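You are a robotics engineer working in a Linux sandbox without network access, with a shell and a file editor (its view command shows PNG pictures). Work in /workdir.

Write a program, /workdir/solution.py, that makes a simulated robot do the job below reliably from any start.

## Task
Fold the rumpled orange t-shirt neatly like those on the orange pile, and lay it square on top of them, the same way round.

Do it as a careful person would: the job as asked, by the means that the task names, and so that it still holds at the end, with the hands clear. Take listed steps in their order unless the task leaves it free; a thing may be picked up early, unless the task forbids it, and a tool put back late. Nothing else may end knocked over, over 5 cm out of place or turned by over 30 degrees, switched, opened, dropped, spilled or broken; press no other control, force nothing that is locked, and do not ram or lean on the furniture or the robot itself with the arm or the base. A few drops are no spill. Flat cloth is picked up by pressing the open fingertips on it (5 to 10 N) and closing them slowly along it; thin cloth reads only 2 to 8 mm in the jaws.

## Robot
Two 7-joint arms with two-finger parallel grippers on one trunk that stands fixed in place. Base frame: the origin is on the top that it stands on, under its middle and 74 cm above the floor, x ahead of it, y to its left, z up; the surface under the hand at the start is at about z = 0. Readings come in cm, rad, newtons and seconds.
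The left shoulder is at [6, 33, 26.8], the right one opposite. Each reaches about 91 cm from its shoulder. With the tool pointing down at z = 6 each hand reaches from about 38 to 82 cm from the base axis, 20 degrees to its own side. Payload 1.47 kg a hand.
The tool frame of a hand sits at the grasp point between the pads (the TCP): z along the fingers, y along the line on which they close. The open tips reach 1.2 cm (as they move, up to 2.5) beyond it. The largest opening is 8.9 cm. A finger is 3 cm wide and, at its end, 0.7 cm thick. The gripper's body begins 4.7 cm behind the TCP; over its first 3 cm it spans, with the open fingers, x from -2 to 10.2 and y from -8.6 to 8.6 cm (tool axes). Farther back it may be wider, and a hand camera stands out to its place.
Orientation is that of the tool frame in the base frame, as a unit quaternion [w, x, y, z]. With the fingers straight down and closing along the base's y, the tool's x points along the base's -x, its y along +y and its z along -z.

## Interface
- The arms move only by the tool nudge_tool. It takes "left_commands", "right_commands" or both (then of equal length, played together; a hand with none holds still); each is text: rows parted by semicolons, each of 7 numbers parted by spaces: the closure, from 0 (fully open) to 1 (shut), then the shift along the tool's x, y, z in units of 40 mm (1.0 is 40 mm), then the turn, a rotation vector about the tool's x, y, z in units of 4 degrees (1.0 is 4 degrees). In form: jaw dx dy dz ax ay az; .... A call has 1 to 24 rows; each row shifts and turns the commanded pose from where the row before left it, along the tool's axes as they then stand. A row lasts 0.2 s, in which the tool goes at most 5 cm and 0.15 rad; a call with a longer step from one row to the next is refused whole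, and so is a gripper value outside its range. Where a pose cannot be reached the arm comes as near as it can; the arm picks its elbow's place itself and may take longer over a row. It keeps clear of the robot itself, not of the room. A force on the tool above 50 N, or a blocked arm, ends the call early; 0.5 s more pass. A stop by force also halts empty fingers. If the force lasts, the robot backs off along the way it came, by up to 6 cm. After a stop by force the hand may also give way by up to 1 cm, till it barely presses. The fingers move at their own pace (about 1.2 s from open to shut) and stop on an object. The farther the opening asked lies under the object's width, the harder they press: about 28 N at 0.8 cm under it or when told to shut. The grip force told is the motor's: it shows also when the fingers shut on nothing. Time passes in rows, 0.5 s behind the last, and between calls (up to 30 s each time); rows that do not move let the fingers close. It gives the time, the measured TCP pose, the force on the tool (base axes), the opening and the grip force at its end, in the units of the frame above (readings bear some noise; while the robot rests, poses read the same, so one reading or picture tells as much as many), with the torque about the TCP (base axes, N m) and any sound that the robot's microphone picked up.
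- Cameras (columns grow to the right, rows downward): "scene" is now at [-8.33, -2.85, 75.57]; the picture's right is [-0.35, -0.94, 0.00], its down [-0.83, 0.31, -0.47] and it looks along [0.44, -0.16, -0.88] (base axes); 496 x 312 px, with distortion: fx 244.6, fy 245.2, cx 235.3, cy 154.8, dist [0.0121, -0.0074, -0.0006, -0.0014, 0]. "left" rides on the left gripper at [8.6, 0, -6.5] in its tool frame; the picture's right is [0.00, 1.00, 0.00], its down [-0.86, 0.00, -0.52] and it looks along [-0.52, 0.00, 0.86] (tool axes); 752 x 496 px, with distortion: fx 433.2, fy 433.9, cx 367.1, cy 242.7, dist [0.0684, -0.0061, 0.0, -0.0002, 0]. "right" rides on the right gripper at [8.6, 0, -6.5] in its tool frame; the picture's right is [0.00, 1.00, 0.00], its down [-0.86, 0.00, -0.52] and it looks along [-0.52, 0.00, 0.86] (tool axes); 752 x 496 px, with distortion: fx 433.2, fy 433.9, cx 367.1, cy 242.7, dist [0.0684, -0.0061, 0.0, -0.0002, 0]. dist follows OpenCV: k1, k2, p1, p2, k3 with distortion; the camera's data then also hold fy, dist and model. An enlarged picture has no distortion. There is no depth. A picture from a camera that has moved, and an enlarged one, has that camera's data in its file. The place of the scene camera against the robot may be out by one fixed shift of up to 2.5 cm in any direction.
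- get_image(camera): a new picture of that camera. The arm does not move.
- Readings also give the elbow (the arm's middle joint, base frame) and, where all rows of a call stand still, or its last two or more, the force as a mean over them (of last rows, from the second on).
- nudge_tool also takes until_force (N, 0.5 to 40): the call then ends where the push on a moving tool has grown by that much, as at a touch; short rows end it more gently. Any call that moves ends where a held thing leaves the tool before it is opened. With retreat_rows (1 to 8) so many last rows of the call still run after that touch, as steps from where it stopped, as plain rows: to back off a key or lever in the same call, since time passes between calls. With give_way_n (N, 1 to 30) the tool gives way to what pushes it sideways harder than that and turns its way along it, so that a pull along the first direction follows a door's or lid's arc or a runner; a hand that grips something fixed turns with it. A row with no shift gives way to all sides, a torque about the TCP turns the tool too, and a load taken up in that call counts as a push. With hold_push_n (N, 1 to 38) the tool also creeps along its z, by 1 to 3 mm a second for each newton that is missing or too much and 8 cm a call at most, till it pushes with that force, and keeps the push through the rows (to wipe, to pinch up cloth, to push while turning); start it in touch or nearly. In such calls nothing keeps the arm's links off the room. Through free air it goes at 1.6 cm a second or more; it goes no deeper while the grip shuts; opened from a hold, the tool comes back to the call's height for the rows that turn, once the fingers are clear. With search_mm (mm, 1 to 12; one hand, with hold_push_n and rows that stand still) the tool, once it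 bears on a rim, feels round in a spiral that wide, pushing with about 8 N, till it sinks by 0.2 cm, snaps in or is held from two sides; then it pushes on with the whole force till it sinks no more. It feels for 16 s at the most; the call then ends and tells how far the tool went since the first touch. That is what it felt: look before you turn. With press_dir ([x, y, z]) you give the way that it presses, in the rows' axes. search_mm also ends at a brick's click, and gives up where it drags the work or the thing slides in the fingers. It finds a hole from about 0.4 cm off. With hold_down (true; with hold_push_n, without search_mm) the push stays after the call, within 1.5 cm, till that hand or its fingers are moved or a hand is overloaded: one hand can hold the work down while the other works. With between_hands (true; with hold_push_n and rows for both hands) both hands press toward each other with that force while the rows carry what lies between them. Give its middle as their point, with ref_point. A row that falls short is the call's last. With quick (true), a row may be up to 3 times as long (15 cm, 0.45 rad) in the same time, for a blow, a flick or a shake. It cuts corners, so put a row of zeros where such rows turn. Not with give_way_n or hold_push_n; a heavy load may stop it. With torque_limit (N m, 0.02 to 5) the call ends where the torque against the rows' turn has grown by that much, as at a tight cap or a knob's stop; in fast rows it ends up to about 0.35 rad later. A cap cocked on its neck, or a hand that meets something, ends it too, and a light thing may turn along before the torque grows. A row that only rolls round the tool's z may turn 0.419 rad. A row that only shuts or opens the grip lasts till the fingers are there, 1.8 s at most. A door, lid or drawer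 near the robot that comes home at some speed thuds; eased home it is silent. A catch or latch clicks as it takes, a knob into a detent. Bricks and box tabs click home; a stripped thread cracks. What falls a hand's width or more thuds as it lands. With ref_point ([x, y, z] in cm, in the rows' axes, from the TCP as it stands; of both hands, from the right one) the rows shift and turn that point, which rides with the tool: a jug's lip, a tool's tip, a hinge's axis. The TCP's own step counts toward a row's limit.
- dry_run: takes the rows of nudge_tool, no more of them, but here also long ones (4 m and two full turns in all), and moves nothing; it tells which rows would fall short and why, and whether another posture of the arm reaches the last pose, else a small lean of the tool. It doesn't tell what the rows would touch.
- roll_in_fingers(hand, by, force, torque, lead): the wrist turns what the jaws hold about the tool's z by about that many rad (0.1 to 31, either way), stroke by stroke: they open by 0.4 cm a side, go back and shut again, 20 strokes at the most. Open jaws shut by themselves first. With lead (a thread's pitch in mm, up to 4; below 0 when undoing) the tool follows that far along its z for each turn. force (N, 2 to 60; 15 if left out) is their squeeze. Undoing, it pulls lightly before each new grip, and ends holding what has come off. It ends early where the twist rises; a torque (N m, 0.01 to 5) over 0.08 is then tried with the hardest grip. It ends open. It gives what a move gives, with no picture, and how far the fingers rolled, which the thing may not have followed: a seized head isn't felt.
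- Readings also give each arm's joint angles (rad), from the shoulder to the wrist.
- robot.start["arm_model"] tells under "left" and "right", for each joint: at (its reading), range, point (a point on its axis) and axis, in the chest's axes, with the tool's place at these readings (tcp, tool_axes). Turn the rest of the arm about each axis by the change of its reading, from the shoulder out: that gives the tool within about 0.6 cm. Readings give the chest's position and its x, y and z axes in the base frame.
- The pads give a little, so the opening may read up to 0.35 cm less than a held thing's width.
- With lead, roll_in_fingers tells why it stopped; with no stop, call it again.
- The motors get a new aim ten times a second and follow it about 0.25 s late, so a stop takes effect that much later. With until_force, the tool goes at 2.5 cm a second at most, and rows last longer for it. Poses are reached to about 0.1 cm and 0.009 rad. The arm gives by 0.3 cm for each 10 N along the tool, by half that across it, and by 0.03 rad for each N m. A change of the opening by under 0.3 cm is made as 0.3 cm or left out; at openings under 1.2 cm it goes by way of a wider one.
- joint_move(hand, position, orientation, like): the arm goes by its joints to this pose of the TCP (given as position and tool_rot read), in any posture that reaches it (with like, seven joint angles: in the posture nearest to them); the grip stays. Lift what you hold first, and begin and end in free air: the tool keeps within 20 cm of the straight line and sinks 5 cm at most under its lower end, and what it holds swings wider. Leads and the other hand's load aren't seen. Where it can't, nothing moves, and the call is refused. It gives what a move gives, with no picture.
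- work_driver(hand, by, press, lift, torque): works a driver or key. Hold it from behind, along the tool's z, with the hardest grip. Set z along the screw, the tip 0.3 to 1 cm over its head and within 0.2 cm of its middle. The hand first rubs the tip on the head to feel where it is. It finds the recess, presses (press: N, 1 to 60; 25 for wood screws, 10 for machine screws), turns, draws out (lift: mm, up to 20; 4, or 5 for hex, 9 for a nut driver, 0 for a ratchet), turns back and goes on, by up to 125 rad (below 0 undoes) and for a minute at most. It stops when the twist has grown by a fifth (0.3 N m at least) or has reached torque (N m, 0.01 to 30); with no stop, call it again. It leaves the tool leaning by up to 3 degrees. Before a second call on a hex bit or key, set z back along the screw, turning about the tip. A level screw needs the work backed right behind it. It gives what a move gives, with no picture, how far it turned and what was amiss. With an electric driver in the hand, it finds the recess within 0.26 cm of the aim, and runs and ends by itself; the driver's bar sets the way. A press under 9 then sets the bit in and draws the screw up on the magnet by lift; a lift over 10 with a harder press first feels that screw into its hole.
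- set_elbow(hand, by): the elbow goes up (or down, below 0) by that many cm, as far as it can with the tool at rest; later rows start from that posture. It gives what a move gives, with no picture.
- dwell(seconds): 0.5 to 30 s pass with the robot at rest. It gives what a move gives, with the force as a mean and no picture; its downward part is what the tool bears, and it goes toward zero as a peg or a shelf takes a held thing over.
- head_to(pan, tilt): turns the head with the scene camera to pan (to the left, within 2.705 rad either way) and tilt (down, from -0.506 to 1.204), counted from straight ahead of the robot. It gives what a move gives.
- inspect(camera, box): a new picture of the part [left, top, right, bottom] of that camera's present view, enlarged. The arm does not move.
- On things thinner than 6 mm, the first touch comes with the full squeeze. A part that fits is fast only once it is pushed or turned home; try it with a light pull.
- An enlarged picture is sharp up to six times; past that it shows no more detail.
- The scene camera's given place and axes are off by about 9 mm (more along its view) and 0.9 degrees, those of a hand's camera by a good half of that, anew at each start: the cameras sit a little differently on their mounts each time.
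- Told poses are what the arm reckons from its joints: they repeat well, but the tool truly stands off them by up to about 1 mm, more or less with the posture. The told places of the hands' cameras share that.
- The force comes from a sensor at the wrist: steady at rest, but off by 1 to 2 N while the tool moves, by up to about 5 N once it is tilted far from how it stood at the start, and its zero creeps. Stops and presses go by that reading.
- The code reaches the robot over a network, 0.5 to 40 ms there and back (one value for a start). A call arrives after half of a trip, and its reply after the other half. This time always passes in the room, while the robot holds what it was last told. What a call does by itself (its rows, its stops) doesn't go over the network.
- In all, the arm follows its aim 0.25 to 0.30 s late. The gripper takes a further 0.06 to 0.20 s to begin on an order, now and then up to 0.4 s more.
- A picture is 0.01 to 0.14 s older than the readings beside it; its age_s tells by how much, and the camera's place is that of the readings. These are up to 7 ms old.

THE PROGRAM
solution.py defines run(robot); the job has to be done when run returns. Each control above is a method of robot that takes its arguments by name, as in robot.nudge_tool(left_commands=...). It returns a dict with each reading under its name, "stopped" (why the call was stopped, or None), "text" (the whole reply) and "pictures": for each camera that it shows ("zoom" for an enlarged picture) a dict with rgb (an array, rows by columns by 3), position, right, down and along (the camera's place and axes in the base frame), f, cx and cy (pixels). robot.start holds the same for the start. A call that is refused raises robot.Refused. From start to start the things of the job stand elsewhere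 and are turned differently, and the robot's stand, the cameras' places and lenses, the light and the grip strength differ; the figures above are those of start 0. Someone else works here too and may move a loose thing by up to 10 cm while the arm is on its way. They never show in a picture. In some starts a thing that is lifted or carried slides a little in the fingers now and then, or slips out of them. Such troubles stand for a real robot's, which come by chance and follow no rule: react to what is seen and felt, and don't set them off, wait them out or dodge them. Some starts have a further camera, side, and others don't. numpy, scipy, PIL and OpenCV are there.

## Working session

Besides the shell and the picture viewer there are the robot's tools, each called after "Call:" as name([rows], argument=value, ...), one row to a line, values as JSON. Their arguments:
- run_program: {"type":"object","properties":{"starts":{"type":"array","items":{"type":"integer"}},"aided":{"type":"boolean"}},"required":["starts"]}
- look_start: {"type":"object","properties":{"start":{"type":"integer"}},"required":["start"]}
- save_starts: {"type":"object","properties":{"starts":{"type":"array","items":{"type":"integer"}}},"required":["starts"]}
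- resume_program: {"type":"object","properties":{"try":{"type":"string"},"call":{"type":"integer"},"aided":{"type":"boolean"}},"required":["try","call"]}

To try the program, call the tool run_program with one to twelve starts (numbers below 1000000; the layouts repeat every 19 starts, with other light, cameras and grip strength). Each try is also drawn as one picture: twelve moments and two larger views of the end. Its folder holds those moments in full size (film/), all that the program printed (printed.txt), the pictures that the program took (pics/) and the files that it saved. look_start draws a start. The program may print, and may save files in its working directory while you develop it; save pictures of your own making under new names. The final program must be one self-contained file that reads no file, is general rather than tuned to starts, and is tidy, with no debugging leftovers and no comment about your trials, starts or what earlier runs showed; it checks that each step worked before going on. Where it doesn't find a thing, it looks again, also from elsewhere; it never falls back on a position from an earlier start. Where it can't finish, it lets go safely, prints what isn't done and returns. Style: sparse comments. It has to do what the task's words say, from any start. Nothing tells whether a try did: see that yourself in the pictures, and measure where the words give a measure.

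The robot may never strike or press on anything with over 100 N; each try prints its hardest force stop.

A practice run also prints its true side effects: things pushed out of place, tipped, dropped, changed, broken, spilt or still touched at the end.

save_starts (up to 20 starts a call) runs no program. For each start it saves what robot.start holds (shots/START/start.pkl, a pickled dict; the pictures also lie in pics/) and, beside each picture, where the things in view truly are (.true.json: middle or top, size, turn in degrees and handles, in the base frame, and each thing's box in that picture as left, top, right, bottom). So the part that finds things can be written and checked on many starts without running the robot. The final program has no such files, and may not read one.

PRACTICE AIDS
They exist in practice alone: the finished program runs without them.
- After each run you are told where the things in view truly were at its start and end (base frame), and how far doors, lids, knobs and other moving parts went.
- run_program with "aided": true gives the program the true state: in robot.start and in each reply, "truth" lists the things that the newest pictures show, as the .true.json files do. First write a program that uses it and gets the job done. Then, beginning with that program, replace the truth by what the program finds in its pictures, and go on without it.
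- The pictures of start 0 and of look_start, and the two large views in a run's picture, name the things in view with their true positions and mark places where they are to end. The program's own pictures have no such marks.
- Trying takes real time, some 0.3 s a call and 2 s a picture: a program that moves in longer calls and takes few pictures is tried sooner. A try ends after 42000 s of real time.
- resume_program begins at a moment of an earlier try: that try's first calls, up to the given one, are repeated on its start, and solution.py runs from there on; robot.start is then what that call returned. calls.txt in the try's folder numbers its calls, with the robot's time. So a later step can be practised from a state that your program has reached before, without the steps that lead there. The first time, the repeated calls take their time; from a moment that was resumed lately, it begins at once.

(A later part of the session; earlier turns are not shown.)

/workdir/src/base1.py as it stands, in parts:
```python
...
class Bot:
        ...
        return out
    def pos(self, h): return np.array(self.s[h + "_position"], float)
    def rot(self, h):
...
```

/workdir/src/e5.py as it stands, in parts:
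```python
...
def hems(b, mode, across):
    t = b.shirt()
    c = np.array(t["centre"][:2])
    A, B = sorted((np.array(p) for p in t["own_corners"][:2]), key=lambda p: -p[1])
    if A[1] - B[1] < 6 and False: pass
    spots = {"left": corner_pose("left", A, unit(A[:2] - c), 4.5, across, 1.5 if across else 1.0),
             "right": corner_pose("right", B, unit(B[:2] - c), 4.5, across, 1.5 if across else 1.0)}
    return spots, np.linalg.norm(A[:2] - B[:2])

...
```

Call:
run_program(starts=[4,5,6,8,10,15], aided=true)

```text
start 4: the program ran to its end; ended at 51 s after 22 calls; force stops 0; side effects: none; picture: runs/007_start4/film.png
truly, at the start (base frame, cm): orange t-shirt middle [31.0, 2.2, 2.6], its own corners (two of the hem, then the upper outer ends) [[29.3, 3.0, 0.1], [32.2, -3.1, 0.1], [34.0, -6.9, 0.5], [25.1, 10.1, 0.1]], the middle of its top edge [30.0, -9.3, 0.1], 24% lying open; folded orange t-shirt middle [33.6, 31.8, 5.2], turned 103.0 degrees; folded orange t-shirt middle [33.0, 32.0, 3.1], turned 104.0 degrees; folded orange t-shirt middle [32.6, 31.1, 1.0], turned 102.0 degrees
truly, at the end (base frame, cm): orange t-shirt middle [28.8, -6.8, 1.6], its own corners (two of the hem, then the upper outer ends) [[12.3, 11.1, 0.5], [15.4, 8.1, 0.2], [39.1, -6.4, 0.1], [34.7, -11.3, 0.8]], the middle of its top edge [35.3, -23.2, 0.2], 35% lying open
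variant 0
pinched push  t=12.8  real=466  l: [ 36.   30.   45.  100.1   9.9 -40.1] F[0.3, 0.1, -0.5] w8.88  r: [ 30.3  -7.6   3.1 265.4   0.2   0.1] F[0.9, -0.4, 7.1] w0.87
     hem [[29.3, 3.0, 0.1], [32.2, -2.8, 0.1]] sleeves [[33.4, -6.7, 0.1], [25.1, 10.1, 0.1]] neck [30.6, -10.9, 0.2] open 0.23 top 6.7
h1  t=15.7  real=550  l: [ 36.   24.   52.  100.1  15.  -85.1] F[0.1, 0.2, -0.4] w8.88  r: [ 44.3 -16.   65.7 265.6  40.5  18.2] F[-0.1, 0.3, -0.7] w0.48
     hem [[42.3, -8.0, 31.3], [43.8, -11.8, 32.6]] sleeves [[52.5, -14.0, 46.8], [43.4, -12.8, 45.3]] neck [45.4, -17.6, 61.4] open 0.12 top 66.3
length 34.370000000000005
l1  t=26.0  real=795  l: [ 44.9  13.9  46.  150.2  17.9 -14.1] F[0.1, 0.0, -0.1] w8.88  r: [ 47.9 -19.9  48.  180.   24.2   0.1] F[-0.4, -0.1, -0.3] w8.88
     hem [[38.9, 12.6, 1.5], [39.9, 11.0, 0.1]] sleeves [[46.4, -6.7, 0.1], [39.9, -4.9, 1.8]] neck [40.4, -26.3, 0.2] open 0.37 top 4.6
pinched push  t=37.1  real=1086  l: [39.3 11.   2.9 95.7  0.7 -0.2] F[1.5, 0.3, 6.9] w0.84  r: [ 47.9 -19.9  48.  180.   24.2   0.1] F[-0.4, 0.0, -0.1] w8.88
     hem [[39.5, 13.0, 1.6], [39.2, 10.7, 0.1]] sleeves [[46.4, -6.7, 0.1], [39.8, -4.9, 1.7]] neck [40.4, -26.3, 0.2] open 0.35 top 4.6
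h2  t=40.1  real=1156  l: [ 44.6   1.8  67.5  96.   34.3 -28.1] F[0.4, -0.1, -0.9] w0.45  r: [ 38.1 -40.   52.1 259.8  15.   84.7] F[-0.1, 0.4, 0.2] w8.88
     hem [[45.7, 3.5, 65.4], [46.4, 0.1, 65.1]] sleeves [[44.8, 5.4, 32.6], [42.9, 2.2, 35.1]] neck [42.5, -8.4, 26.8] open 0.1 top 67.5
length 34.85
l2  t=51.3  real=1336  l: [ 45.3  13.8  45.9 149.6  17.6 -14. ] F[0.4, 0.0, -0.3] w8.88  r: [ 48.1 -20.1  47.9 179.8  23.7  -0.2] F[-0.2, 0.1, 0.0] w8.88
     hem [[12.3, 11.1, 0.5], [15.4, 8.1, 0.2]] sleeves [[39.1, -6.4, 0.1], [34.7, -11.3, 0.8]] neck [35.3, -23.2, 0.2] open 0.35 top 5.8

start 5: the program ran to its end; ended at 49 s after 24 calls; force stops 0; side effects: none; picture: runs/007_start5/film.png
truly, at the start (base frame, cm): orange t-shirt middle [33.4, -6.4, 2.6], its own corners (two of the hem, then the upper outer ends) [[31.5, -6.0, 0.1], [35.7, -11.2, 0.1], [38.3, -14.5, 0.5], [25.9, 0.0, 0.1]], the middle of its top edge [34.9, -17.8, 0.1], 24% lying open; folded orange t-shirt middle [29.8, 32.1, 5.2], turned 87.0 degrees; folded orange t-shirt middle [28.9, 32.6, 1.0], turned 86.0 degrees
truly, at the end (base frame, cm): orange t-shirt middle [28.5, -7.4, 1.4], its own corners (two of the hem, then the upper outer ends) [[12.7, 11.1, 0.6], [15.2, 7.5, 0.2], [38.5, -17.0, 3.4], [36.8, -11.7, 0.2]], the middle of its top edge [34.4, -20.3, 0.1], 35% lying open
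variant 1
pinched pos  t=12.0  real=439  l: [ 36.   30.   45.   99.9  10.  -40.2] F[0.2, 0.1, 0.3] w8.89  r: [ 34.9 -16.2   3.  277.4   0.5   0. ] F[1.5, 0.3, 10.9] w0.59
     hem [[31.5, -6.0, 0.1], [35.7, -11.0, 0.1]] sleeves [[37.9, -14.5, 0.1], [25.8, 0.0, 0.1]] neck [35.0, -19.0, 0.4] open 0.23 top 6.7
h1  t=17.3  real=589  l: [ 36.   24.1  51.9 100.6  15.6 -84.9] F[0.4, 0.3, 0.6] w8.89  r: [ 43.9 -16.   66.  277.2  41.3  18. ] F[1.4, 0.7, -0.9] w0.47
     hem [[41.1, -8.8, 30.8], [42.3, -12.6, 32.4]] sleeves [[52.4, -10.7, 47.4], [44.2, -13.1, 45.0]] neck [45.8, -17.6, 62.8] open 0.11 top 66.4
length 35.25
l1  t=27.1  real=851  l: [ 45.   13.9  46.  149.9  18.2 -14.2] F[0.2, 0.3, 0.3] w8.89  r: [ 48.  -20.   48.1 179.9  24.1   0.1] F[1.0, 0.3, 0.1] w8.89
     hem [[36.5, 12.5, 0.2], [38.1, 9.9, 0.1]] sleeves [[46.5, -8.7, 0.2], [39.2, -6.3, 1.7]] neck [39.0, -27.5, 0.5] open 0.36 top 4.4
pinched pos  t=32.9  real=979  l: [36.9 10.9  2.9 97.5  0.2 -0.3] F[0.6, 0.3, 6.6] w0.51  r: [ 48.  -20.   48.1 179.9  24.1   0.1] F[0.9, 0.3, 0.2] w8.89
     hem [[36.5, 12.8, 1.0], [37.0, 9.5, 0.1]] sleeves [[46.5, -8.7, 0.2], [39.2, -6.3, 1.7]] neck [39.0, -27.5, 0.5] open 0.35 top 4.4
  stopped: stopped in row 12 (right hand): the arm was blocked (forearm on something outside); the commanded pose is now the measured one
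h2  t=39.5  real=1151  l: [ 44.    2.   68.   97.5  34.6 -28.3] F[0.3, 0.3, -0.3] w0.51  r: [ 38.2 -39.9  52.  259.5  15.   84.1] F[1.5, 0.7, -0.1] w8.89
     hem [[45.1, 2.7, 65.6], [45.6, -0.5, 66.5]] sleeves [[47.6, -1.8, 33.4], [40.6, 0.6, 36.5]] neck [38.9, -6.8, 28.5] open 0.11 top 68.8
length 34.559999999999995
l2  t=49.4  real=1312  l: [ 45.1  14.   46.  150.2  17.9 -13.7] F[0.4, 0.0, 0.3] w8.85  r: [ 48.2 -20.2  47.8 179.5  24.   -0.3] F[0.8, 0.6, 0.3] w8.89
     hem [[12.7, 11.1, 0.6], [15.2, 7.5, 0.2]] sleeves [[38.5, -17.0, 3.4], [36.8, -11.7, 0.2]] neck [34.4, -20.3, 0.1] open 0.35 top 4.2

start 6: the program ran to its end; ended at 40 s after 22 calls; force stops 0; side effects: none; picture: runs/007_start6/film.png
truly, at the start (base frame, cm): orange t-shirt middle [41.5, -6.3, 2.6], its own corners (two of the hem, then the upper outer ends) [[39.8, -5.6, 0.1], [43.0, -11.4, 0.1], [45.1, -15.1, 0.5], [35.1, 1.3, 0.1]], the middle of its top edge [41.2, -17.8, 0.1], 24% lying open; folded orange t-shirt middle [41.6, 32.7, 5.2], turned 88.0 degrees; green plug middle [52.1, -48.7, 0.5], turned 0.0 degrees; blue plug middle [43.6, -50.9, 0.5], turned 0.0 degrees; grey plug middle [35.0, -49.9, 0.6], turned 0.0 degrees; folded orange t-shirt middle [41.3, 33.5, 3.1], turned 89.0 degrees; folded orange t-shirt middle [40.7, 33.2, 1.0], turned 86.0 degrees
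truly, at the end (base frame, cm): orange t-shirt middle [29.2, -6.1, 1.6], its own corners (two of the hem, then the upper outer ends) [[11.8, 8.0, 1.2], [22.9, 10.1, 0.4], [33.5, -6.3, 0.1], [26.4, -11.8, 0.6]], the middle of its top edge [42.4, -10.9, 0.2], 36% lying open
variant 2
pinched push  t=9.3  real=268  l: [ 36.   30.1  45.   99.9   9.9 -40.1] F[0.3, -0.1, 0.1] w8.89  r: [ 41.5 -17.2   3.  178.7   0.1   0.3] F[0.9, 0.0, 6.5] w0.47
     hem [[39.7, -5.9, 0.1], [43.2, -11.7, 0.1]] sleeves [[45.4, -15.3, 0.3], [35.1, 1.3, 0.1]] neck [41.1, -17.3, 0.1] open 0.24 top 6.6
h1  t=12.1  real=359  l: [ 36.   24.   51.9 100.1  15.4 -84.8] F[1.1, -0.3, -0.1] w8.89  r: [ 43.7 -15.9  65.7 178.8  41.   18.1] F[0.2, 0.1, -0.7] w0.39
     hem [[45.4, -15.9, 25.2], [48.6, -16.8, 27.6]] sleeves [[53.4, -16.3, 48.3], [38.6, -13.4, 41.1]] neck [45.3, -15.1, 63.3] open 0.1 top 67.2
length 40.459999999999994
l1  t=21.2  real=542  l: [ 45.   14.   46.  150.   17.9 -14.1] F[0.2, 0.1, -0.4] w8.89  r: [ 48.2 -19.9  47.9 180.   23.9  -0.1] F[0.0, 0.2, 0.0] w8.89
     hem [[38.4, 7.1, 2.5], [44.9, 5.0, 0.5]] sleeves [[49.5, -19.2, 0.1], [30.5, -11.5, 0.1]] neck [39.3, -31.4, 0.3] open 0.47 top 4.4
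pinched push  t=28.4  real=707  l: [ 38.6   6.4   3.3 185.    0.7  -0.5] F[-1.0, -1.0, 8.0] w0.31  r: [ 48.2 -19.9  47.9 180.   23.9  -0.1] F[-0.1, 0.2, 0.0] w8.89
     hem [[37.7, 6.3, 2.3], [46.4, 6.4, 0.3]] sleeves [[49.6, -19.1, 0.1], [30.3, -11.2, 0.1]] neck [39.3, -31.1, 0.2] open 0.49 top 4.2
  stopped: stopped in row 8 (right hand): the arm was blocked (forearm on something outside); the commanded pose is now the measured one
h2  t=30.4  real=774  l: [ 40.9   4.3  40.8 185.4  16.  -12.3] F[-0.6, -0.6, 3.0] w0.29  r: [ 44.1 -28.3  49.7 212.6  20.6  33.9] F[0.0, 0.3, 0.6] w8.89
     hem [[40.2, 4.0, 39.4], [39.4, 5.6, 34.0]] sleeves [[39.9, 11.4, 2.8], [36.4, 12.5, 4.5]] neck [47.9, 5.1, 0.3] open 0.16 top 39.4
length 37.970000000000006
  short: left [ 49.  -24.   37.  185.4  40.  -50.    0. ] [ 49.  -23.8  35.5 186.   39.3 -49.    0. ] []
l2  t=39.5  real=995  l: [ 45.1  13.8  46.  149.9  17.9 -13.9] F[-0.1, 0.1, -0.2] w8.89  r: [ 48.2 -20.   47.9 179.8  23.9  -0. ] F[1.0, 0.2, 0.6] w8.89
     hem [[11.8, 8.0, 1.2], [22.9, 10.1, 0.4]] sleeves [[33.5, -6.3, 0.1], [26.4, -11.8, 0.6]] neck [42.4, -10.9, 0.2] open 0.36 top 6.2

start 8: the program ran to its end; ended at 45 s after 25 calls; force stops 0; side effects: none; picture: runs/007_start8/film.png
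truly, at the start (base frame, cm): orange t-shirt middle [34.1, -6.3, 2.6], its own corners (two of the hem, then the upper outer ends) [[32.2, -6.5, 0.1], [37.7, -10.3, 0.1], [41.1, -12.7, 0.5], [25.0, -2.3, 0.1]], the middle of its top edge [38.8, -16.8, 0.1], 24% lying open; folded orange t-shirt middle [37.0, 38.8, 5.2], turned 106.0 degrees; folded orange t-shirt middle [36.4, 39.2, 3.1], turned 107.0 degrees; folded orange t-shirt middle [36.0, 38.2, 1.0], turned 104.0 degrees
truly, at the end (base frame, cm): orange t-shirt middle [30.7, -8.5, 0.9], its own corners (two of the hem, then the upper outer ends) [[37.2, -4.1, 0.7], [13.8, 9.9, 0.2], [28.9, -7.7, 0.1], [49.7, -19.9, 0.9]], the middle of its top edge [33.9, -25.4, 0.2], 57% lying open
variant 3
pinched push  t=8.4  real=202  l: [ 36.   30.   45.  100.   10.1 -40.1] F[0.0, -0.4, -0.4] w8.88  r: [ 21.9  -2.1   2.9 251.8   0.3   0.5] F[0.9, 0.4, 6.6] w0.31
     hem [[32.2, -6.5, 0.1], [37.7, -10.3, 0.1]] sleeves [[41.1, -12.7, 0.6], [22.9, -1.3, 0.0]] neck [37.8, -16.4, 0.2] open 0.25 top 6.9
h1  t=14.0  real=390  l: [ 36.   24.   51.9 100.7  15.5 -84.8] F[0.1, -0.4, -0.5] w8.88  r: [ 43.9 -16.   66.  251.8  41.1  18.2] F[0.3, -0.2, -0.3] w0.31
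     hem [[43.8, -6.6, 36.7], [48.5, -14.1, 19.9]] sleeves [[47.0, -15.6, 19.5], [44.9, -13.6, 63.9]] neck [44.4, -19.4, 40.9] open 0.12 top 66.2
length 46.540000000000006
l1  t=22.6  real=592  l: [ 45.1  13.9  45.9 150.3  18.1 -13.6] F[0.0, -0.3, -0.4] w8.88  r: [ 48.3 -20.   48.  179.8  23.5   0.1] F[0.0, 0.1, 0.5] w8.88
     hem [[35.2, -8.5, 1.5], [44.8, 6.0, 0.2]] sleeves [[43.8, 4.6, 0.2], [38.2, -34.3, 2.7]] neck [43.1, -15.7, 0.2] open 0.39 top 4.5
pinched pos  t=28.8  real=714  l: [ 44.8   5.3   2.9 168.5   0.4  -0.2] F[-0.5, -1.3, 5.4] w0.39  r: [ 48.3 -20.   48.  179.8  23.5   0.1] F[0.1, -0.1, 0.4] w8.88
     hem [[35.7, -7.2, 1.8], [45.1, 5.5, 0.3]] sleeves [[44.3, 5.9, 0.1], [38.5, -33.4, 2.8]] neck [43.3, -14.7, 0.2] open 0.38 top 4.8
h2  t=34.5  real=867  l: [ 44.1   2.   68.  168.3  34.7 -28.5] F[-0.2, -0.2, -0.6] w0.36  r: [ 38.  -40.   52.  260.4  15.   85.2] F[0.3, 0.2, 0.5] w8.88
     hem [[48.0, -2.2, 40.6], [45.7, 1.0, 66.3]] sleeves [[40.1, 1.0, 31.3], [50.7, 7.4, 18.7]] neck [40.6, -3.1, 22.4] open 0.13 top 67.7
length 49.31999999999999
l2  t=45.0  real=1082  l: [ 45.2  13.9  45.8 149.7  17.7 -14.1] F[0.0, -0.2, -0.2] w8.88  r: [ 48.1 -20.2  48.  180.   24.2   0. ] F[-0.1, 0.0, 0.2] w8.88
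     hem [[37.2, -4.1, 0.7], [13.8, 9.9, 0.2]] sleeves [[28.9, -7.7, 0.1], [49.7, -19.9, 0.9]] neck [33.9, -25.4, 0.2] open 0.57 top 2.8

start 10: the program ran to its end; ended at 67 s after 28 calls; force stops 0; side effects: none; picture: runs/007_start10/film.png
truly, at the start (base frame, cm): orange t-shirt middle [32.9, 2.6, 2.6], its own corners (two of the hem, then the upper outer ends) [[31.3, 3.7, 0.1], [33.2, -2.7, 0.1], [34.5, -6.7, 0.5], [28.3, 11.4, 0.1]], the middle of its top edge [30.1, -8.5, 0.1], 24% lying open; folded orange t-shirt middle [29.3, 31.0, 5.2], turned 111.0 degrees; folded orange t-shirt middle [28.7, 31.7, 3.1], turned 112.0 degrees; folded orange t-shirt middle [28.4, 30.8, 1.0], turned 110.0 degrees; grey plug middle [35.0, -49.9, 0.6], turned 0.0 degrees; blue plug middle [43.6, -50.9, 0.5], turned 0.0 degrees; green plug middle [52.1, -48.7, 0.5], turned 0.0 degrees
truly, at the end (base frame, cm): orange t-shirt middle [35.1, -17.5, 1.3], its own corners (two of the hem, then the upper outer ends) [[26.5, 4.7, 1.1], [53.5, -10.0, 0.8], [45.7, -31.3, 0.2], [44.9, -19.3, 0.1]], the middle of its top edge [27.9, -24.6, 0.2], 46% lying open
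sleeves [[34.0, -6.6, 0.1], [28.3, 11.4, 0.1]] neck [29.6, -10.0, 0.6] open 0.24 top 6.7
h1  t=12.0  real=383  l: [ 36.   24.   52.  100.4  15.3 -84.9] F[-0.2, 0.4, 0.9] w8.88  r: [ 44.2 -15.7  65.7 256.1  40.5  18.1] F[2.2, -0.5, -0.7] w0.43
     hem [[47.1, -7.0, 32.7], [46.4, -11.0, 33.8]] sleeves [[50.3, -17.3, 47.2], [43.5, -12.7, 45.7]] neck [44.4, -17.2, 62.6] open 0.11 top 66.8
length 32.989999999999995
a1  t=23.6  real=717  l: [ 46.8  -6.7  34.5 135.9  46.9 -45.5] F[0.0, -0.5, -0.2] w0.28  r: [ 44.2 -15.7  65.7 256.1  40.5  18.1] F[2.2, -0.4, -0.8] w0.43
     hem [[47.5, -7.3, 33.3], [46.8, -10.9, 33.8]] sleeves [[50.5, -17.3, 47.3], [43.6, -12.8, 45.7]] neck [44.4, -17.1, 62.6] open 0.12 top 66.8
  stopped: stopped in row 8 (right hand): the arm was blocked (forearm on something outside); the commanded pose is now the measured one
h2  t=30.8  real=937  l: [ 44.2   9.2  33.4 135.5  32.6 -34.1] F[3.5, -3.3, 8.9] w0.28  r: [ 42.5 -29.8  47.6 256.9  34.   28.2] F[2.5, -0.6, -0.3] w7.43
     hem [[44.6, 8.7, 32.4], [49.4, 7.7, 7.1]] sleeves [[42.9, 10.0, 0.1], [35.8, 2.3, 5.9]] neck [42.0, 2.6, 0.4] open 0.14 top 35.4
hem width 25.77071981920567
  stopped: stopped in row 2 (right hand): the arm was blocked (forearm on something outside); the commanded pose is now the measured one
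a2  t=48.6  real=1377  l: [ 44.2   9.2  33.4 135.5  32.6 -34.1] F[1.4, 0.0, -5.1] w0.28  r: [ 49.    7.5   8.9 222.9  47.6  44.8] F[1.4, -2.0, 4.0] w0.32
     hem [[44.5, 8.9, 31.4], [53.7, 12.0, 6.0]] sleeves [[42.9, 10.1, 0.1], [38.0, 7.1, 3.1]] neck [42.0, 2.7, 0.4] open 0.15 top 34.3
l2 held  t=55.4  real=1560  l: [ 44.    3.5  52.  135.4  19.9  -0.3] F[0.2, -0.5, -1.0] w0.28  r: [ 44.1 -19.6  52.  222.9  20.1   0.2] F[1.0, 0.4, 0.0] w0.32
     hem [[44.1, 4.0, 50.5], [51.3, -8.3, 24.9]] sleeves [[45.2, -24.7, 27.5], [42.6, -16.4, 30.0]] neck [34.3, -19.0, 39.9] open 0.2 top 52.7
l2 over edge  t=58.9  real=1640  l: [ 64.9   3.9  10.1 135.4  20.    0.1] F[0.1, -0.4, -0.8] w0.28  r: [ 65.  -19.6  10.1 222.9  20.    0.1] F[1.3, 0.1, -0.1] w0.32
     hem [[65.0, 4.4, 8.7], [71.7, -7.7, -16.9]] sleeves [[64.5, -24.4, -14.3], [63.6, -17.5, -11.5]] neck [56.4, -20.2, 0.3] open 0.19 top 10.8
l2  t=66.8  real=1772  l: [ 45.   14.   46.  150.1  17.9 -14. ] F[0.2, -0.6, -0.3] w8.83  r: [ 48.1 -19.9  47.9 179.9  24.   -0.4] F[1.5, 0.3, 0.3] w8.83
     hem [[26.5, 4.7, 1.1], [53.5, -10.0, 0.8]] sleeves [[45.7, -31.3, 0.2], [44.9, -19.3, 0.1]] neck [27.9, -24.6, 0.2] open 0.46 top 4.6

start 15: the program ran to its end; ended at 77 s after 29 calls; force stops 0; side effects: none; picture: runs/007_start15/film.png
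truly, at the start (base frame, cm): orange t-shirt middle [34.6, 3.3, 2.6], its own corners (two of the hem, then the upper outer ends) [[32.7, 3.7, 0.1], [36.9, -1.5, 0.1], [39.5, -4.8, 0.5], [27.0, 9.7, 0.1]], the middle of its top edge [36.2, -8.1, 0.1], 24% lying open; folded orange t-shirt middle [35.8, 34.4, 5.2], turned 94.0 degrees; folded orange t-shirt middle [35.2, 34.7, 3.1], turned 95.0 degrees; folded orange t-shirt middle [34.6, 34.2, 1.0], turned 92.0 degrees; green plug middle [52.1, -48.7, 0.5], turned 0.0 degrees
truly, at the end (base frame, cm): orange t-shirt middle [47.3, -12.1, 2.6], its own corners (two of the hem, then the upper outer ends) [[44.4, 2.0, 0.2], [49.4, -7.7, 0.2], [40.3, -21.6, 0.1], [44.0, -9.4, 0.1]], the middle of its top edge [45.6, -13.8, 0.1], 23% lying open
] w7.13
     hem [[44.8, 9.9, 25.6], [52.0, 10.9, 13.2]] sleeves [[50.7, 0.8, 0.1], [46.4, 11.1, 0.1]] neck [40.9, -4.7, 0.6] open 0.17 top 31.2
hem width 14.373586887064763
a2  t=65.6  real=1871  l: [ 44.1  10.6  28.1 130.5  31.4 -34. ] F[1.7, 1.1, -3.2] w0.48  r: [ 51.7  10.6  15.1 223.9  46.8  45.2] F[-1.2, -0.7, 2.9] w3.47
     hem [[44.8, 9.9, 25.5], [55.3, 15.3, 16.0]] sleeves [[51.4, 2.5, 0.1], [50.5, 15.8, 1.5]] neck [40.5, 4.0, 0.7] open 0.17 top 30.1
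  stopped: stopped in row 11 (left hand): the arm was blocked (hand on the other arm); the commanded pose is now the measured one
l2 held  t=71.1  real=2096  l: [ 44.1  -1.9  33.8 130.8  29.5 -10.8] F[-1.1, -0.6, 1.5] w0.44  r: [ 44.5 -14.1  34.  222.   28.5   9.2] F[-0.3, 0.4, 3.3] w3.47
     hem [[44.8, -1.5, 30.8], [48.3, -10.3, 24.9]] sleeves [[41.4, -19.0, 8.3], [43.2, -5.2, 5.6]] neck [44.9, -12.3, 6.1] open 0.14 top 37.2
  short: left [ 65.   -2.1  10.  130.2  20.    0.    0. ] [ 51.9  -1.9  39.1 130.7  29.7  -6.4   0. ] ['left hand out of reach, approached as far as the arm can: row 2 (row 2: joint 6, 7 at its end (1 is at the shoulder); short by 4.1 cm and 0.035 rad)']
  short: right [ 65.  -13.9  10.  223.6  20.    0.    0. ] [ 55.1 -14.1  41.  223.   28.5   4.2   0. ] ['left hand out of reach, approached as far as the arm can: row 2 (row 2: joint 6, 7 at its end (1 is at the shoulder); short by 4.1 cm and 0.035 rad)']
l2 over edge  t=72.8  real=2154  l: [ 51.9  -1.9  39.1 130.7  29.7  -6.4] F[-0.2, -0.4, -0.3] w0.44  r: [ 55.1 -14.1  41.  223.   28.5   4.2] F[-0.2, 0.3, -0.1] w3.47
     hem [[52.5, -1.4, 36.5], [58.8, -9.6, 32.7]] sleeves [[51.8, -21.5, 16.5], [54.1, -9.3, 12.0]] neck [56.9, -13.2, 13.8] open 0.15 top 44.5
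  short: left [ 27.   -2.1   7.  130.2   0.    0.    5. ] [ 41.8  -1.9  25.5 130.4  17.5  -3.6   5. ] ['right hand out of reach, approached as far as the arm can: row 4 (row 4: the arm would meet the other arm; short by 2.6 cm and 0.035 rad)']
  short: right [ 27.  -13.9   7.  223.6   0.    0.    5. ] [ 45.4 -13.9  28.6 223.5  18.8   2.9   5. ] ['right hand out of reach, approached as far as the arm can: row 4 (row 4: the arm would meet the other arm; short by 2.6 cm and 0.035 rad)']
l2  t=76.8  real=2246  l: [ 45.   14.1  45.9 149.8  18.  -14.3] F[0.1, -0.2, 0.0] w8.88  r: [ 48.  -20.1  48.  179.6  23.5  -0.1] F[-0.3, 0.7, -0.3] w8.88
     hem [[44.4, 2.0, 0.2], [49.4, -7.7, 0.2]] sleeves [[40.3, -21.6, 0.1], [44.0, -9.4, 0.1]] neck [45.6, -13.8, 0.1] open 0.23 top 9.6
```

```bash
cd /workdir; for s in 4 5 6 8 10 15; do cut -c1-220 runs/007_start$s/printed.txt; done
```

```text
variant 0
pinched push  t=12.8  real=466  l: [ 36.   30.   45.  100.1   9.9 -40.1] F[0.3, 0.1, -0.5] w8.88  r: [ 30.3  -7.6   3.1 265.4   0.2   0.1] F[0.9, -0.4, 7.1] w0.87
     hem [[29.3, 3.0, 0.1], [32.2, -2.8, 0.1]] sleeves [[33.4, -6.7, 0.1], [25.1, 10.1, 0.1]] neck [30.6, -10.9, 0.2] open 0.23 top 6.7
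h1  t=15.7  real=550  l: [ 36.   24.   52.  100.1  15.  -85.1] F[0.1, 0.2, -0.4] w8.88  r: [ 44.3 -16.   65.7 265.6  40.5  18.2] F[-0.1, 0.3, -0.7] w0.48
     hem [[42.3, -8.0, 31.3], [43.8, -11.8, 32.6]] sleeves [[52.5, -14.0, 46.8], [43.4, -12.8, 45.3]] neck [45.4, -17.6, 61.4] open 0.12 top 66.3
length 34.370000000000005
l1  t=26.0  real=795  l: [ 44.9  13.9  46.  150.2  17.9 -14.1] F[0.1, 0.0, -0.1] w8.88  r: [ 47.9 -19.9  48.  180.   24.2   0.1] F[-0.4, -0.1, -0.3] w8.88
     hem [[38.9, 12.6, 1.5], [39.9, 11.0, 0.1]] sleeves [[46.4, -6.7, 0.1], [39.9, -4.9, 1.8]] neck [40.4, -26.3, 0.2] open 0.37 top 4.6
pinched push  t=37.1  real=1086  l: [39.3 11.   2.9 95.7  0.7 -0.2] F[1.5, 0.3, 6.9] w0.84  r: [ 47.9 -19.9  48.  180.   24.2   0.1] F[-0.4, 0.0, -0.1] w8.88
     hem [[39.5, 13.0, 1.6], [39.2, 10.7, 0.1]] sleeves [[46.4, -6.7, 0.1], [39.8, -4.9, 1.7]] neck [40.4, -26.3, 0.2] open 0.35 top 4.6
h2  t=40.1  real=1156  l: [ 44.6   1.8  67.5  96.   34.3 -28.1] F[0.4, -0.1, -0.9] w0.45  r: [ 38.1 -40.   52.1 259.8  15.   84.7] F[-0.1, 0.4, 0.2] w8.88
     hem [[45.7, 3.5, 65.4], [46.4, 0.1, 65.1]] sleeves [[44.8, 5.4, 32.6], [42.9, 2.2, 35.1]] neck [42.5, -8.4, 26.8] open 0.1 top 67.5
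length 34.85
l2  t=51.3  real=1336  l: [ 45.3  13.8  45.9 149.6  17.6 -14. ] F[0.4, 0.0, -0.3] w8.88  r: [ 48.1 -20.1  47.9 179.8  23.7  -0.2] F[-0.2, 0.1, 0.0] w8.88
     hem [[12.3, 11.1, 0.5], [15.4, 8.1, 0.2]] sleeves [[39.1, -6.4, 0.1], [34.7, -11.3, 0.8]] neck [35.3, -23.2, 0.2] open 0.35 top 5.8
variant 1
pinched pos  t=12.0  real=439  l: [ 36.   30.   45.   99.9  10.  -40.2] F[0.2, 0.1, 0.3] w8.89  r: [ 34.9 -16.2   3.  277.4   0.5   0. ] F[1.5, 0.3, 10.9] w0.59
     hem [[31.5, -6.0, 0.1], [35.7, -11.0, 0.1]] sleeves [[37.9, -14.5, 0.1], [25.8, 0.0, 0.1]] neck [35.0, -19.0, 0.4] open 0.23 top 6.7
h1  t=17.3  real=589  l: [ 36.   24.1  51.9 100.6  15.6 -84.9] F[0.4, 0.3, 0.6] w8.89  r: [ 43.9 -16.   66.  277.2  41.3  18. ] F[1.4, 0.7, -0.9] w0.47
     hem [[41.1, -8.8, 30.8], [42.3, -12.6, 32.4]] sleeves [[52.4, -10.7, 47.4], [44.2, -13.1, 45.0]] neck [45.8, -17.6, 62.8] open 0.11 top 66.4
length 35.25
l1  t=27.1  real=851  l: [ 45.   13.9  46.  149.9  18.2 -14.2] F[0.2, 0.3, 0.3] w8.89  r: [ 48.  -20.   48.1 179.9  24.1   0.1] F[1.0, 0.3, 0.1] w8.89
     hem [[36.5, 12.5, 0.2], [38.1, 9.9, 0.1]] sleeves [[46.5, -8.7, 0.2], [39.2, -6.3, 1.7]] neck [39.0, -27.5, 0.5] open 0.36 top 4.4
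pinched pos  t=32.9  real=979  l: [36.9 10.9  2.9 97.5  0.2 -0.3] F[0.6, 0.3, 6.6] w0.51  r: [ 48.  -20.   48.1 179.9  24.1   0.1] F[0.9, 0.3, 0.2] w8.89
     hem [[36.5, 12.8, 1.0], [37.0, 9.5, 0.1]] sleeves [[46.5, -8.7, 0.2], [39.2, -6.3, 1.7]] neck [39.0, -27.5, 0.5] open 0.35 top 4.4
  stopped: stopped in row 12 (right hand): the arm was blocked (forearm on something outside); the commanded pose is now the measured one
h2  t=39.5  real=1151  l: [ 44.    2.   68.   97.5  34.6 -28.3] F[0.3, 0.3, -0.3] w0.51  r: [ 38.2 -39.9  52.  259.5  15.   84.1] F[1.5, 0.7, -0.1] w8.89
     hem [[45.1, 2.7, 65.6], [45.6, -0.5, 66.5]] sleeves [[47.6, -1.8, 33.4], [40.6, 0.6, 36.5]] neck [38.9, -6.8, 28.5] open 0.11 top 68.8
length 34.559999999999995
l2  t=49.4  real=1312  l: [ 45.1  14.   46.  150.2  17.9 -13.7] F[0.4, 0.0, 0.3] w8.85  r: [ 48.2 -20.2  47.8 179.5  24.   -0.3] F[0.8, 0.6, 0.3] w8.89
     hem [[12.7, 11.1, 0.6], [15.2, 7.5, 0.2]] sleeves [[38.5, -17.0, 3.4], [36.8, -11.7, 0.2]] neck [34.4, -20.3, 0.1] open 0.35 top 4.2
variant 2
pinched push  t=9.3  real=268  l: [ 36.   30.1  45.   99.9   9.9 -40.1] F[0.3, -0.1, 0.1] w8.89  r: [ 41.5 -17.2   3.  178.7   0.1   0.3] F[0.9, 0.0, 6.5] w0.47
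     hem [[39.7, -5.9, 0.1], [43.2, -11.7, 0.1]] sleeves [[45.4, -15.3, 0.3], [35.1, 1.3, 0.1]] neck [41.1, -17.3, 0.1] open 0.24 top 6.6
h1  t=12.1  real=359  l: [ 36.   24.   51.9 100.1  15.4 -84.8] F[1.1, -0.3, -0.1] w8.89  r: [ 43.7 -15.9  65.7 178.8  41.   18.1] F[0.2, 0.1, -0.7] w0.39
     hem [[45.4, -15.9, 25.2], [48.6, -16.8, 27.6]] sleeves [[53.4, -16.3, 48.3], [38.6, -13.4, 41.1]] neck [45.3, -15.1, 63.3] open 0.1 top 67.2
length 40.459999999999994
l1  t=21.2  real=542  l: [ 45.   14.   46.  150.   17.9 -14.1] F[0.2, 0.1, -0.4] w8.89  r: [ 48.2 -19.9  47.9 180.   23.9  -0.1] F[0.0, 0.2, 0.0] w8.89
     hem [[38.4, 7.1, 2.5], [44.9, 5.0, 0.5]] sleeves [[49.5, -19.2, 0.1], [30.5, -11.5, 0.1]] neck [39.3, -31.4, 0.3] open 0.47 top 4.4
pinched push  t=28.4  real=707  l: [ 38.6   6.4   3.3 185.    0.7  -0.5] F[-1.0, -1.0, 8.0] w0.31  r: [ 48.2 -19.9  47.9 180.   23.9  -0.1] F[-0.1, 0.2, 0.0] w8.89
     hem [[37.7, 6.3, 2.3], [46.4, 6.4, 0.3]] sleeves [[49.6, -19.1, 0.1], [30.3, -11.2, 0.1]] neck [39.3, -31.1, 0.2] open 0.49 top 4.2
  stopped: stopped in row 8 (right hand): the arm was blocked (forearm on something outside); the commanded pose is now the measured one
h2  t=30.4  real=774  l: [ 40.9   4.3  40.8 185.4  16.  -12.3] F[-0.6, -0.6, 3.0] w0.29  r: [ 44.1 -28.3  49.7 212.6  20.6  33.9] F[0.0, 0.3, 0.6] w8.89
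     hem [[40.2, 4.0, 39.4], [39.4, 5.6, 34.0]] sleeves [[39.9, 11.4, 2.8], [36.4, 12.5, 4.5]] neck [47.9, 5.1, 0.3] open 0.16 top 39.4
length 37.970000000000006
  short: left [ 49.  -24.   37.  185.4  40.  -50.    0. ] [ 49.  -23.8  35.5 186.   39.3 -49.    0. ] []
l2  t=39.5  real=995  l: [ 45.1  13.8  46.  149.9  17.9 -13.9] F[-0.1, 0.1, -0.2] w8.89  r: [ 48.2 -20.   47.9 179.8  23.9  -0. ] F[1.0, 0.2, 0.6] w8.89
     hem [[11.8, 8.0, 1.2], [22.9, 10.1, 0.4]] sleeves [[33.5, -6.3, 0.1], [26.4, -11.8, 0.6]] neck [42.4, -10.9, 0.2] open 0.36 top 6.2
variant 3
pinched push  t=8.4  real=202  l: [ 36.   30.   45.  100.   10.1 -40.1] F[0.0, -0.4, -0.4] w8.88  r: [ 21.9  -2.1   2.9 251.8   0.3   0.5] F[0.9, 0.4, 6.6] w0.31
     hem [[32.2, -6.5, 0.1], [37.7, -10.3, 0.1]] sleeves [[41.1, -12.7, 0.6], [22.9, -1.3, 0.0]] neck [37.8, -16.4, 0.2] open 0.25 top 6.9
h1  t=14.0  real=390  l: [ 36.   24.   51.9 100.7  15.5 -84.8] F[0.1, -0.4, -0.5] w8.88  r: [ 43.9 -16.   66.  251.8  41.1  18.2] F[0.3, -0.2, -0.3] w0.31
     hem [[43.8, -6.6, 36.7], [48.5, -14.1, 19.9]] sleeves [[47.0, -15.6, 19.5], [44.9, -13.6, 63.9]] neck [44.4, -19.4, 40.9] open 0.12 top 66.2
length 46.540000000000006
l1  t=22.6  real=592  l: [ 45.1  13.9  45.9 150.3  18.1 -13.6] F[0.0, -0.3, -0.4] w8.88  r: [ 48.3 -20.   48.  179.8  23.5   0.1] F[0.0, 0.1, 0.5] w8.88
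     hem [[35.2, -8.5, 1.5], [44.8, 6.0, 0.2]] sleeves [[43.8, 4.6, 0.2], [38.2, -34.3, 2.7]] neck [43.1, -15.7, 0.2] open 0.39 top 4.5
pinched pos  t=28.8  real=714  l: [ 44.8   5.3   2.9 168.5   0.4  -0.2] F[-0.5, -1.3, 5.4] w0.39  r: [ 48.3 -20.   48.  179.8  23.5   0.1] F[0.1, -0.1, 0.4] w8.88
     hem [[35.7, -7.2, 1.8], [45.1, 5.5, 0.3]] sleeves [[44.3, 5.9, 0.1], [38.5, -33.4, 2.8]] neck [43.3, -14.7, 0.2] open 0.38 top 4.8
h2  t=34.5  real=867  l: [ 44.1   2.   68.  168.3  34.7 -28.5] F[-0.2, -0.2, -0.6] w0.36  r: [ 38.  -40.   52.  260.4  15.   85.2] F[0.3, 0.2, 0.5] w8.88
     hem [[48.0, -2.2, 40.6], [45.7, 1.0, 66.3]] sleeves [[40.1, 1.0, 31.3], [50.7, 7.4, 18.7]] neck [40.6, -3.1, 22.4] open 0.13 top 67.7
length 49.31999999999999
l2  t=45.0  real=1082  l: [ 45.2  13.9  45.8 149.7  17.7 -14.1] F[0.0, -0.2, -0.2] w8.88  r: [ 48.1 -20.2  48.  180.   24.2   0. ] F[-0.1, 0.0, 0.2] w8.88
     hem [[37.2, -4.1, 0.7], [13.8, 9.9, 0.2]] sleeves [[28.9, -7.7, 0.1], [49.7, -19.9, 0.9]] neck [33.9, -25.4, 0.2] open 0.57 top 2.8
variant 4
pinched push  t=9.2  real=284  l: [ 36.   29.9  45.   99.9  10.  -40.1] F[0.1, -0.2, 0.6] w8.88  r: [ 30.6  -6.9   3.  255.7   0.2   0.5] F[1.0, -0.3, 6.5] w0.48
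     hem [[31.3, 3.7, 0.1], [33.3, -2.6, 0.1]] sleeves [[34.0, -6.6, 0.1], [28.3, 11.4, 0.1]] neck [29.6, -10.0, 0.6] open 0.24 top 6.7
h1  t=12.0  real=383  l: [ 36.   24.   52.  100.4  15.3 -84.9] F[-0.2, 0.4, 0.9] w8.88  r: [ 44.2 -15.7  65.7 256.1  40.5  18.1] F[2.2, -0.5, -0.7] w0.43
     hem [[47.1, -7.0, 32.7], [46.4, -11.0, 33.8]] sleeves [[50.3, -17.3, 47.2], [43.5, -12.7, 45.7]] neck [44.4, -17.2, 62.6] open 0.11 top 66.8
length 32.989999999999995
a1  t=23.6  real=717  l: [ 46.8  -6.7  34.5 135.9  46.9 -45.5] F[0.0, -0.5, -0.2] w0.28  r: [ 44.2 -15.7  65.7 256.1  40.5  18.1] F[2.2, -0.4, -0.8] w0.43
     hem [[47.5, -7.3, 33.3], [46.8, -10.9, 33.8]] sleeves [[50.5, -17.3, 47.3], [43.6, -12.8, 45.7]] neck [44.4, -17.1, 62.6] open 0.12 top 66.8
  stopped: stopped in row 8 (right hand): the arm was blocked (forearm on something outside); the commanded pose is now the measured one
h2  t=30.8  real=937  l: [ 44.2   9.2  33.4 135.5  32.6 -34.1] F[3.5, -3.3, 8.9] w0.28  r: [ 42.5 -29.8  47.6 256.9  34.   28.2] F[2.5, -0.6, -0.3] w7.43
     hem [[44.6, 8.7, 32.4], [49.4, 7.7, 7.1]] sleeves [[42.9, 10.0, 0.1], [35.8, 2.3, 5.9]] neck [42.0, 2.6, 0.4] open 0.14 top 35.4
hem width 25.77071981920567
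  stopped: stopped in row 2 (right hand): the arm was blocked (forearm on something outside); the commanded pose is now the measured one
a2  t=48.6  real=1377  l: [ 44.2   9.2  33.4 135.5  32.6 -34.1] F[1.4, 0.0, -5.1] w0.28  r: [ 49.    7.5   8.9 222.9  47.6  44.8] F[1.4, -2.0, 4.0] w0.32
     hem [[44.5, 8.9, 31.4], [53.7, 12.0, 6.0]] sleeves [[42.9, 10.1, 0.1], [38.0, 7.1, 3.1]] neck [42.0, 2.7, 0.4] open 0.15 top 34.3
l2 held  t=55.4  real=1560  l: [ 44.    3.5  52.  135.4  19.9  -0.3] F[0.2, -0.5, -1.0] w0.28  r: [ 44.1 -19.6  52.  222.9  20.1   0.2] F[1.0, 0.4, 0.0] w0.32
     hem [[44.1, 4.0, 50.5], [51.3, -8.3, 24.9]] sleeves [[45.2, -24.7, 27.5], [42.6, -16.4, 30.0]] neck [34.3, -19.0, 39.9] open 0.2 top 52.7
l2 over edge  t=58.9  real=1640  l: [ 64.9   3.9  10.1 135.4  20.    0.1] F[0.1, -0.4, -0.8] w0.28  r: [ 65.  -19.6  10.1 222.9  20.    0.1] F[1.3, 0.1, -0.1] w0.32
     hem [[65.0, 4.4, 8.7], [71.7, -7.7, -16.9]] sleeves [[64.5, -24.4, -14.3], [63.6, -17.5, -11.5]] neck [56.4, -20.2, 0.3] open 0.19 top 10.8
l2  t=66.8  real=1772  l: [ 45.   14.   46.  150.1  17.9 -14. ] F[0.2, -0.6, -0.3] w8.83  r: [ 48.1 -19.9  47.9 179.9  24.   -0.4] F[1.5, 0.3, 0.3] w8.83
     hem [[26.5, 4.7, 1.1], [53.5, -10.0, 0.8]] sleeves [[45.7, -31.3, 0.2], [44.9, -19.3, 0.1]] neck [27.9, -24.6, 0.2] open 0.46 top 4.6
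variant 5
pinched pos  t=8.2  real=229  l: [ 36.   30.   45.  100.1  10.2 -39.8] F[0.0, -0.4, -0.2] w8.88  r: [ 36.3  -7.3   3.  188.    0.1   0.8] F[-0.3, 1.2, 10.1] w0.48
     hem [[32.7, 3.4, 0.1], [37.1, -1.7, 0.1]] sleeves [[39.8, -4.9, 0.2], [27.0, 9.6, 0.1]] neck [36.3, -7.6, 0.1] open 0.24 top 6.5
h1  t=13.8  real=403  l: [ 36.   24.1  52.  100.2  15.2 -85.2] F[0.2, -0.6, 0.0] w8.88  r: [ 44.  -16.   66.  188.1  41.5  18.5] F[0.2, 0.2, -1.0] w0.39
     hem [[47.1, -16.1, 25.3], [50.8, -17.3, 27.9]] sleeves [[52.1, -11.7, 48.8], [39.2, -17.2, 40.6]] neck [46.0, -15.3, 63.7] open 0.09 top 68.1
length 40.650000000000006
a1  t=29.9  real=839  l: [ 46.9 -15.8  27.  130.4  42.  -49.2] F[0.1, -0.4, 0.0] w0.44  r: [ 44.  -16.   66.  188.1  41.5  18.5] F[0.6, 0.3, -1.2] w0.39
     hem [[48.0, -17.1, 25.0], [51.8, -19.2, 28.2]] sleeves [[52.5, -12.1, 48.8], [39.5, -17.9, 40.6]] neck [46.0, -15.3, 63.7] open 0.09 top 68.1
  stopped: stopped in row 7 (right hand): the arm was blocked (forearm on something outside); the commanded pose is now the measured one
h2  t=36.6  real=1058  l: [ 44.1  10.6  28.1 130.5  31.4 -34. ] F[0.1, -0.3, -0.4] w0.44  r: [ 43.1 -28.4  47.  198.7  36.6  20.5] F[0.1, 0.0, -0.2] w7.13
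     hem [[44.8, 9.9, 25.6], [52.0, 10.9, 13.2]] sleeves [[50.7, 0.8, 0.1], [46.4, 11.1, 0.1]] neck [40.9, -4.7, 0.6] open 0.17 top 31.2
hem width 14.373586887064763
a2  t=65.6  real=1871  l: [ 44.1  10.6  28.1 130.5  31.4 -34. ] F[1.7, 1.1, -3.2] w0.48  r: [ 51.7  10.6  15.1 223.9  46.8  45.2] F[-1.2, -0.7, 2.9] w3.47
     hem [[44.8, 9.9, 25.5], [55.3, 15.3, 16.0]] sleeves [[51.4, 2.5, 0.1], [50.5, 15.8, 1.5]] neck [40.5, 4.0, 0.7] open 0.17 top 30.1
  stopped: stopped in row 11 (left hand): the arm was blocked (hand on the other arm); the commanded pose is now the measured one
l2 held  t=71.1  real=2096  l: [ 44.1  -1.9  33.8 130.8  29.5 -10.8] F[-1.1, -0.6, 1.5] w0.44  r: [ 44.5 -14.1  34.  222.   28.5   9.2] F[-0.3, 0.4, 3.3] w3.47
     hem [[44.8, -1.5, 30.8], [48.3, -10.3, 24.9]] sleeves [[41.4, -19.0, 8.3], [43.2, -5.2, 5.6]] neck [44.9, -12.3, 6.1] open 0.14 top 37.2
  short: left [ 65.   -2.1  10.  130.2  20.    0.    0. ] [ 51.9  -1.9  39.1 130.7  29.7  -6.4   0. ] ['left hand out of reach, approached as far as the arm can: row 2 (row 2: joint 6, 7 at its end (1 is at the shoulder)
  short: right [ 65.  -13.9  10.  223.6  20.    0.    0. ] [ 55.1 -14.1  41.  223.   28.5   4.2   0. ] ['left hand out of reach, approached as far as the arm can: row 2 (row 2: joint 6, 7 at its end (1 is at the shoulder
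l2 over edge  t=72.8  real=2154  l: [ 51.9  -1.9  39.1 130.7  29.7  -6.4] F[-0.2, -0.4, -0.3] w0.44  r: [ 55.1 -14.1  41.  223.   28.5   4.2] F[-0.2, 0.3, -0.1] w3.47
     hem [[52.5, -1.4, 36.5], [58.8, -9.6, 32.7]] sleeves [[51.8, -21.5, 16.5], [54.1, -9.3, 12.0]] neck [56.9, -13.2, 13.8] open 0.15 top 44.5
  short: left [ 27.   -2.1   7.  130.2   0.    0.    5. ] [ 41.8  -1.9  25.5 130.4  17.5  -3.6   5. ] ['right hand out of reach, approached as far as the arm can: row 4 (row 4: the arm would meet the other arm; short by 
  short: right [ 27.  -13.9   7.  223.6   0.    0.    5. ] [ 45.4 -13.9  28.6 223.5  18.8   2.9   5. ] ['right hand out of reach, approached as far as the arm can: row 4 (row 4: the arm would meet the other arm; short by
l2  t=76.8  real=2246  l: [ 45.   14.1  45.9 149.8  18.  -14.3] F[0.1, -0.2, 0.0] w8.88  r: [ 48.  -20.1  48.  179.6  23.5  -0.1] F[-0.3, 0.7, -0.3] w8.88
     hem [[44.4, 2.0, 0.2], [49.4, -7.7, 0.2]] sleeves [[40.3, -21.6, 0.1], [44.0, -9.4, 0.1]] neck [45.6, -13.8, 0.1] open 0.23 top 9.6
```

```bash
cd /workdir; cat > pk.py <<'EOF'
import sys,cv2,numpy as np,pickle,os
def project(pic,P):
    P=np.atleast_2d(np.array(P,float))-pic['position']
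    c=np.stack([P@pic['right'],P@pic['down'],P@pic['along']],1)
    x,y=c[:,0]/c[:,2],c[:,1]/c[:,2]; r2=x*x+y*y
    k=pic.get('dist',np.zeros(5)); f=1+k[0]*r2+k[1]*r2*r2
    return np.stack([pic['f']*(x*f+2*k[2]*x*y+k[3]*(r2+2*x*x))+pic['cx'],pic.get('fy',pic['f'])*(y*f+k[2]*(r2+2*y*y)+2*k[3]*x*y)+pic['cy']],1)
def load(f,crop=None,sc=1,marks=True):
    d=pickle.load(open(f,'rb')); pic=d['pic']; im=pic['rgb'][:,:,::-1].copy()
    t=next((t for t in d.get('truth') or [] if t['name']=='orange t-shirt'),None)
    uv=project(pic,t['own_corners']+[t['neck']]) if t and marks else []
    if crop: im=im[crop[1]:crop[3],crop[0]:crop[2]]; uv=[p-crop[:2] for p in uv]
    im=cv2.resize(im,None,fx=sc,fy=sc,interpolation=cv2.INTER_AREA if sc<1 else cv2.INTER_CUBIC)
    for p,c in zip(uv,[(255,0,0),(255,0,0),(0,255,0),(0,255,0),(255,255,0)]):
        if np.abs(p).max()<5000: cv2.circle(im,tuple(int(v*sc) for v in p),4,c,1)
    cv2.putText(im,f.split('start')[-1][:-4],(4,16),0,0.55,(0,255,255),2)
    return im
def grid(ims,cols,out='/workdir/tmp/m.png'):
    H=max(i.shape[0] for i in ims);W=max(i.shape[1] for i in ims)
    ims=[cv2.copyMakeBorder(i,0,H-i.shape[0],0,W-i.shape[1],0) for i in ims]
    while len(ims)%cols: ims.append(ims[0]*0)
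    cv2.imwrite(out,np.vstack([np.hstack(ims[i:i+cols]) for i in range(0,len(ims),cols)]))
EOF
python3 - <<'EOF'
from pk import *
R='runs/007_start'
grid([load(f'{R}{s}/{n}.pkl',(170,0,580,496),0.9) for s,n in [(4,'h1'),(5,'h1'),(6,'h1'),(8,'h1'),(15,'h1'),(4,'h2'),(5,'h2'),(8,'h2'),(10,'h1'),(8,'h1_pre')]],5)
grid([load(f'{R}{s}/{n}.pkl',(0,0,752,420),0.8) for s,n in [(4,'l1_r'),(5,'l1_r'),(6,'l1_r'),(8,'l1_r'),(4,'l2_r'),(5,'l2_r'),(6,'l2_r'),(8,'l2_r'),(10,'l2_r')]],3,'tmp/m2.png')
EOF
```

```text
(no output)
```

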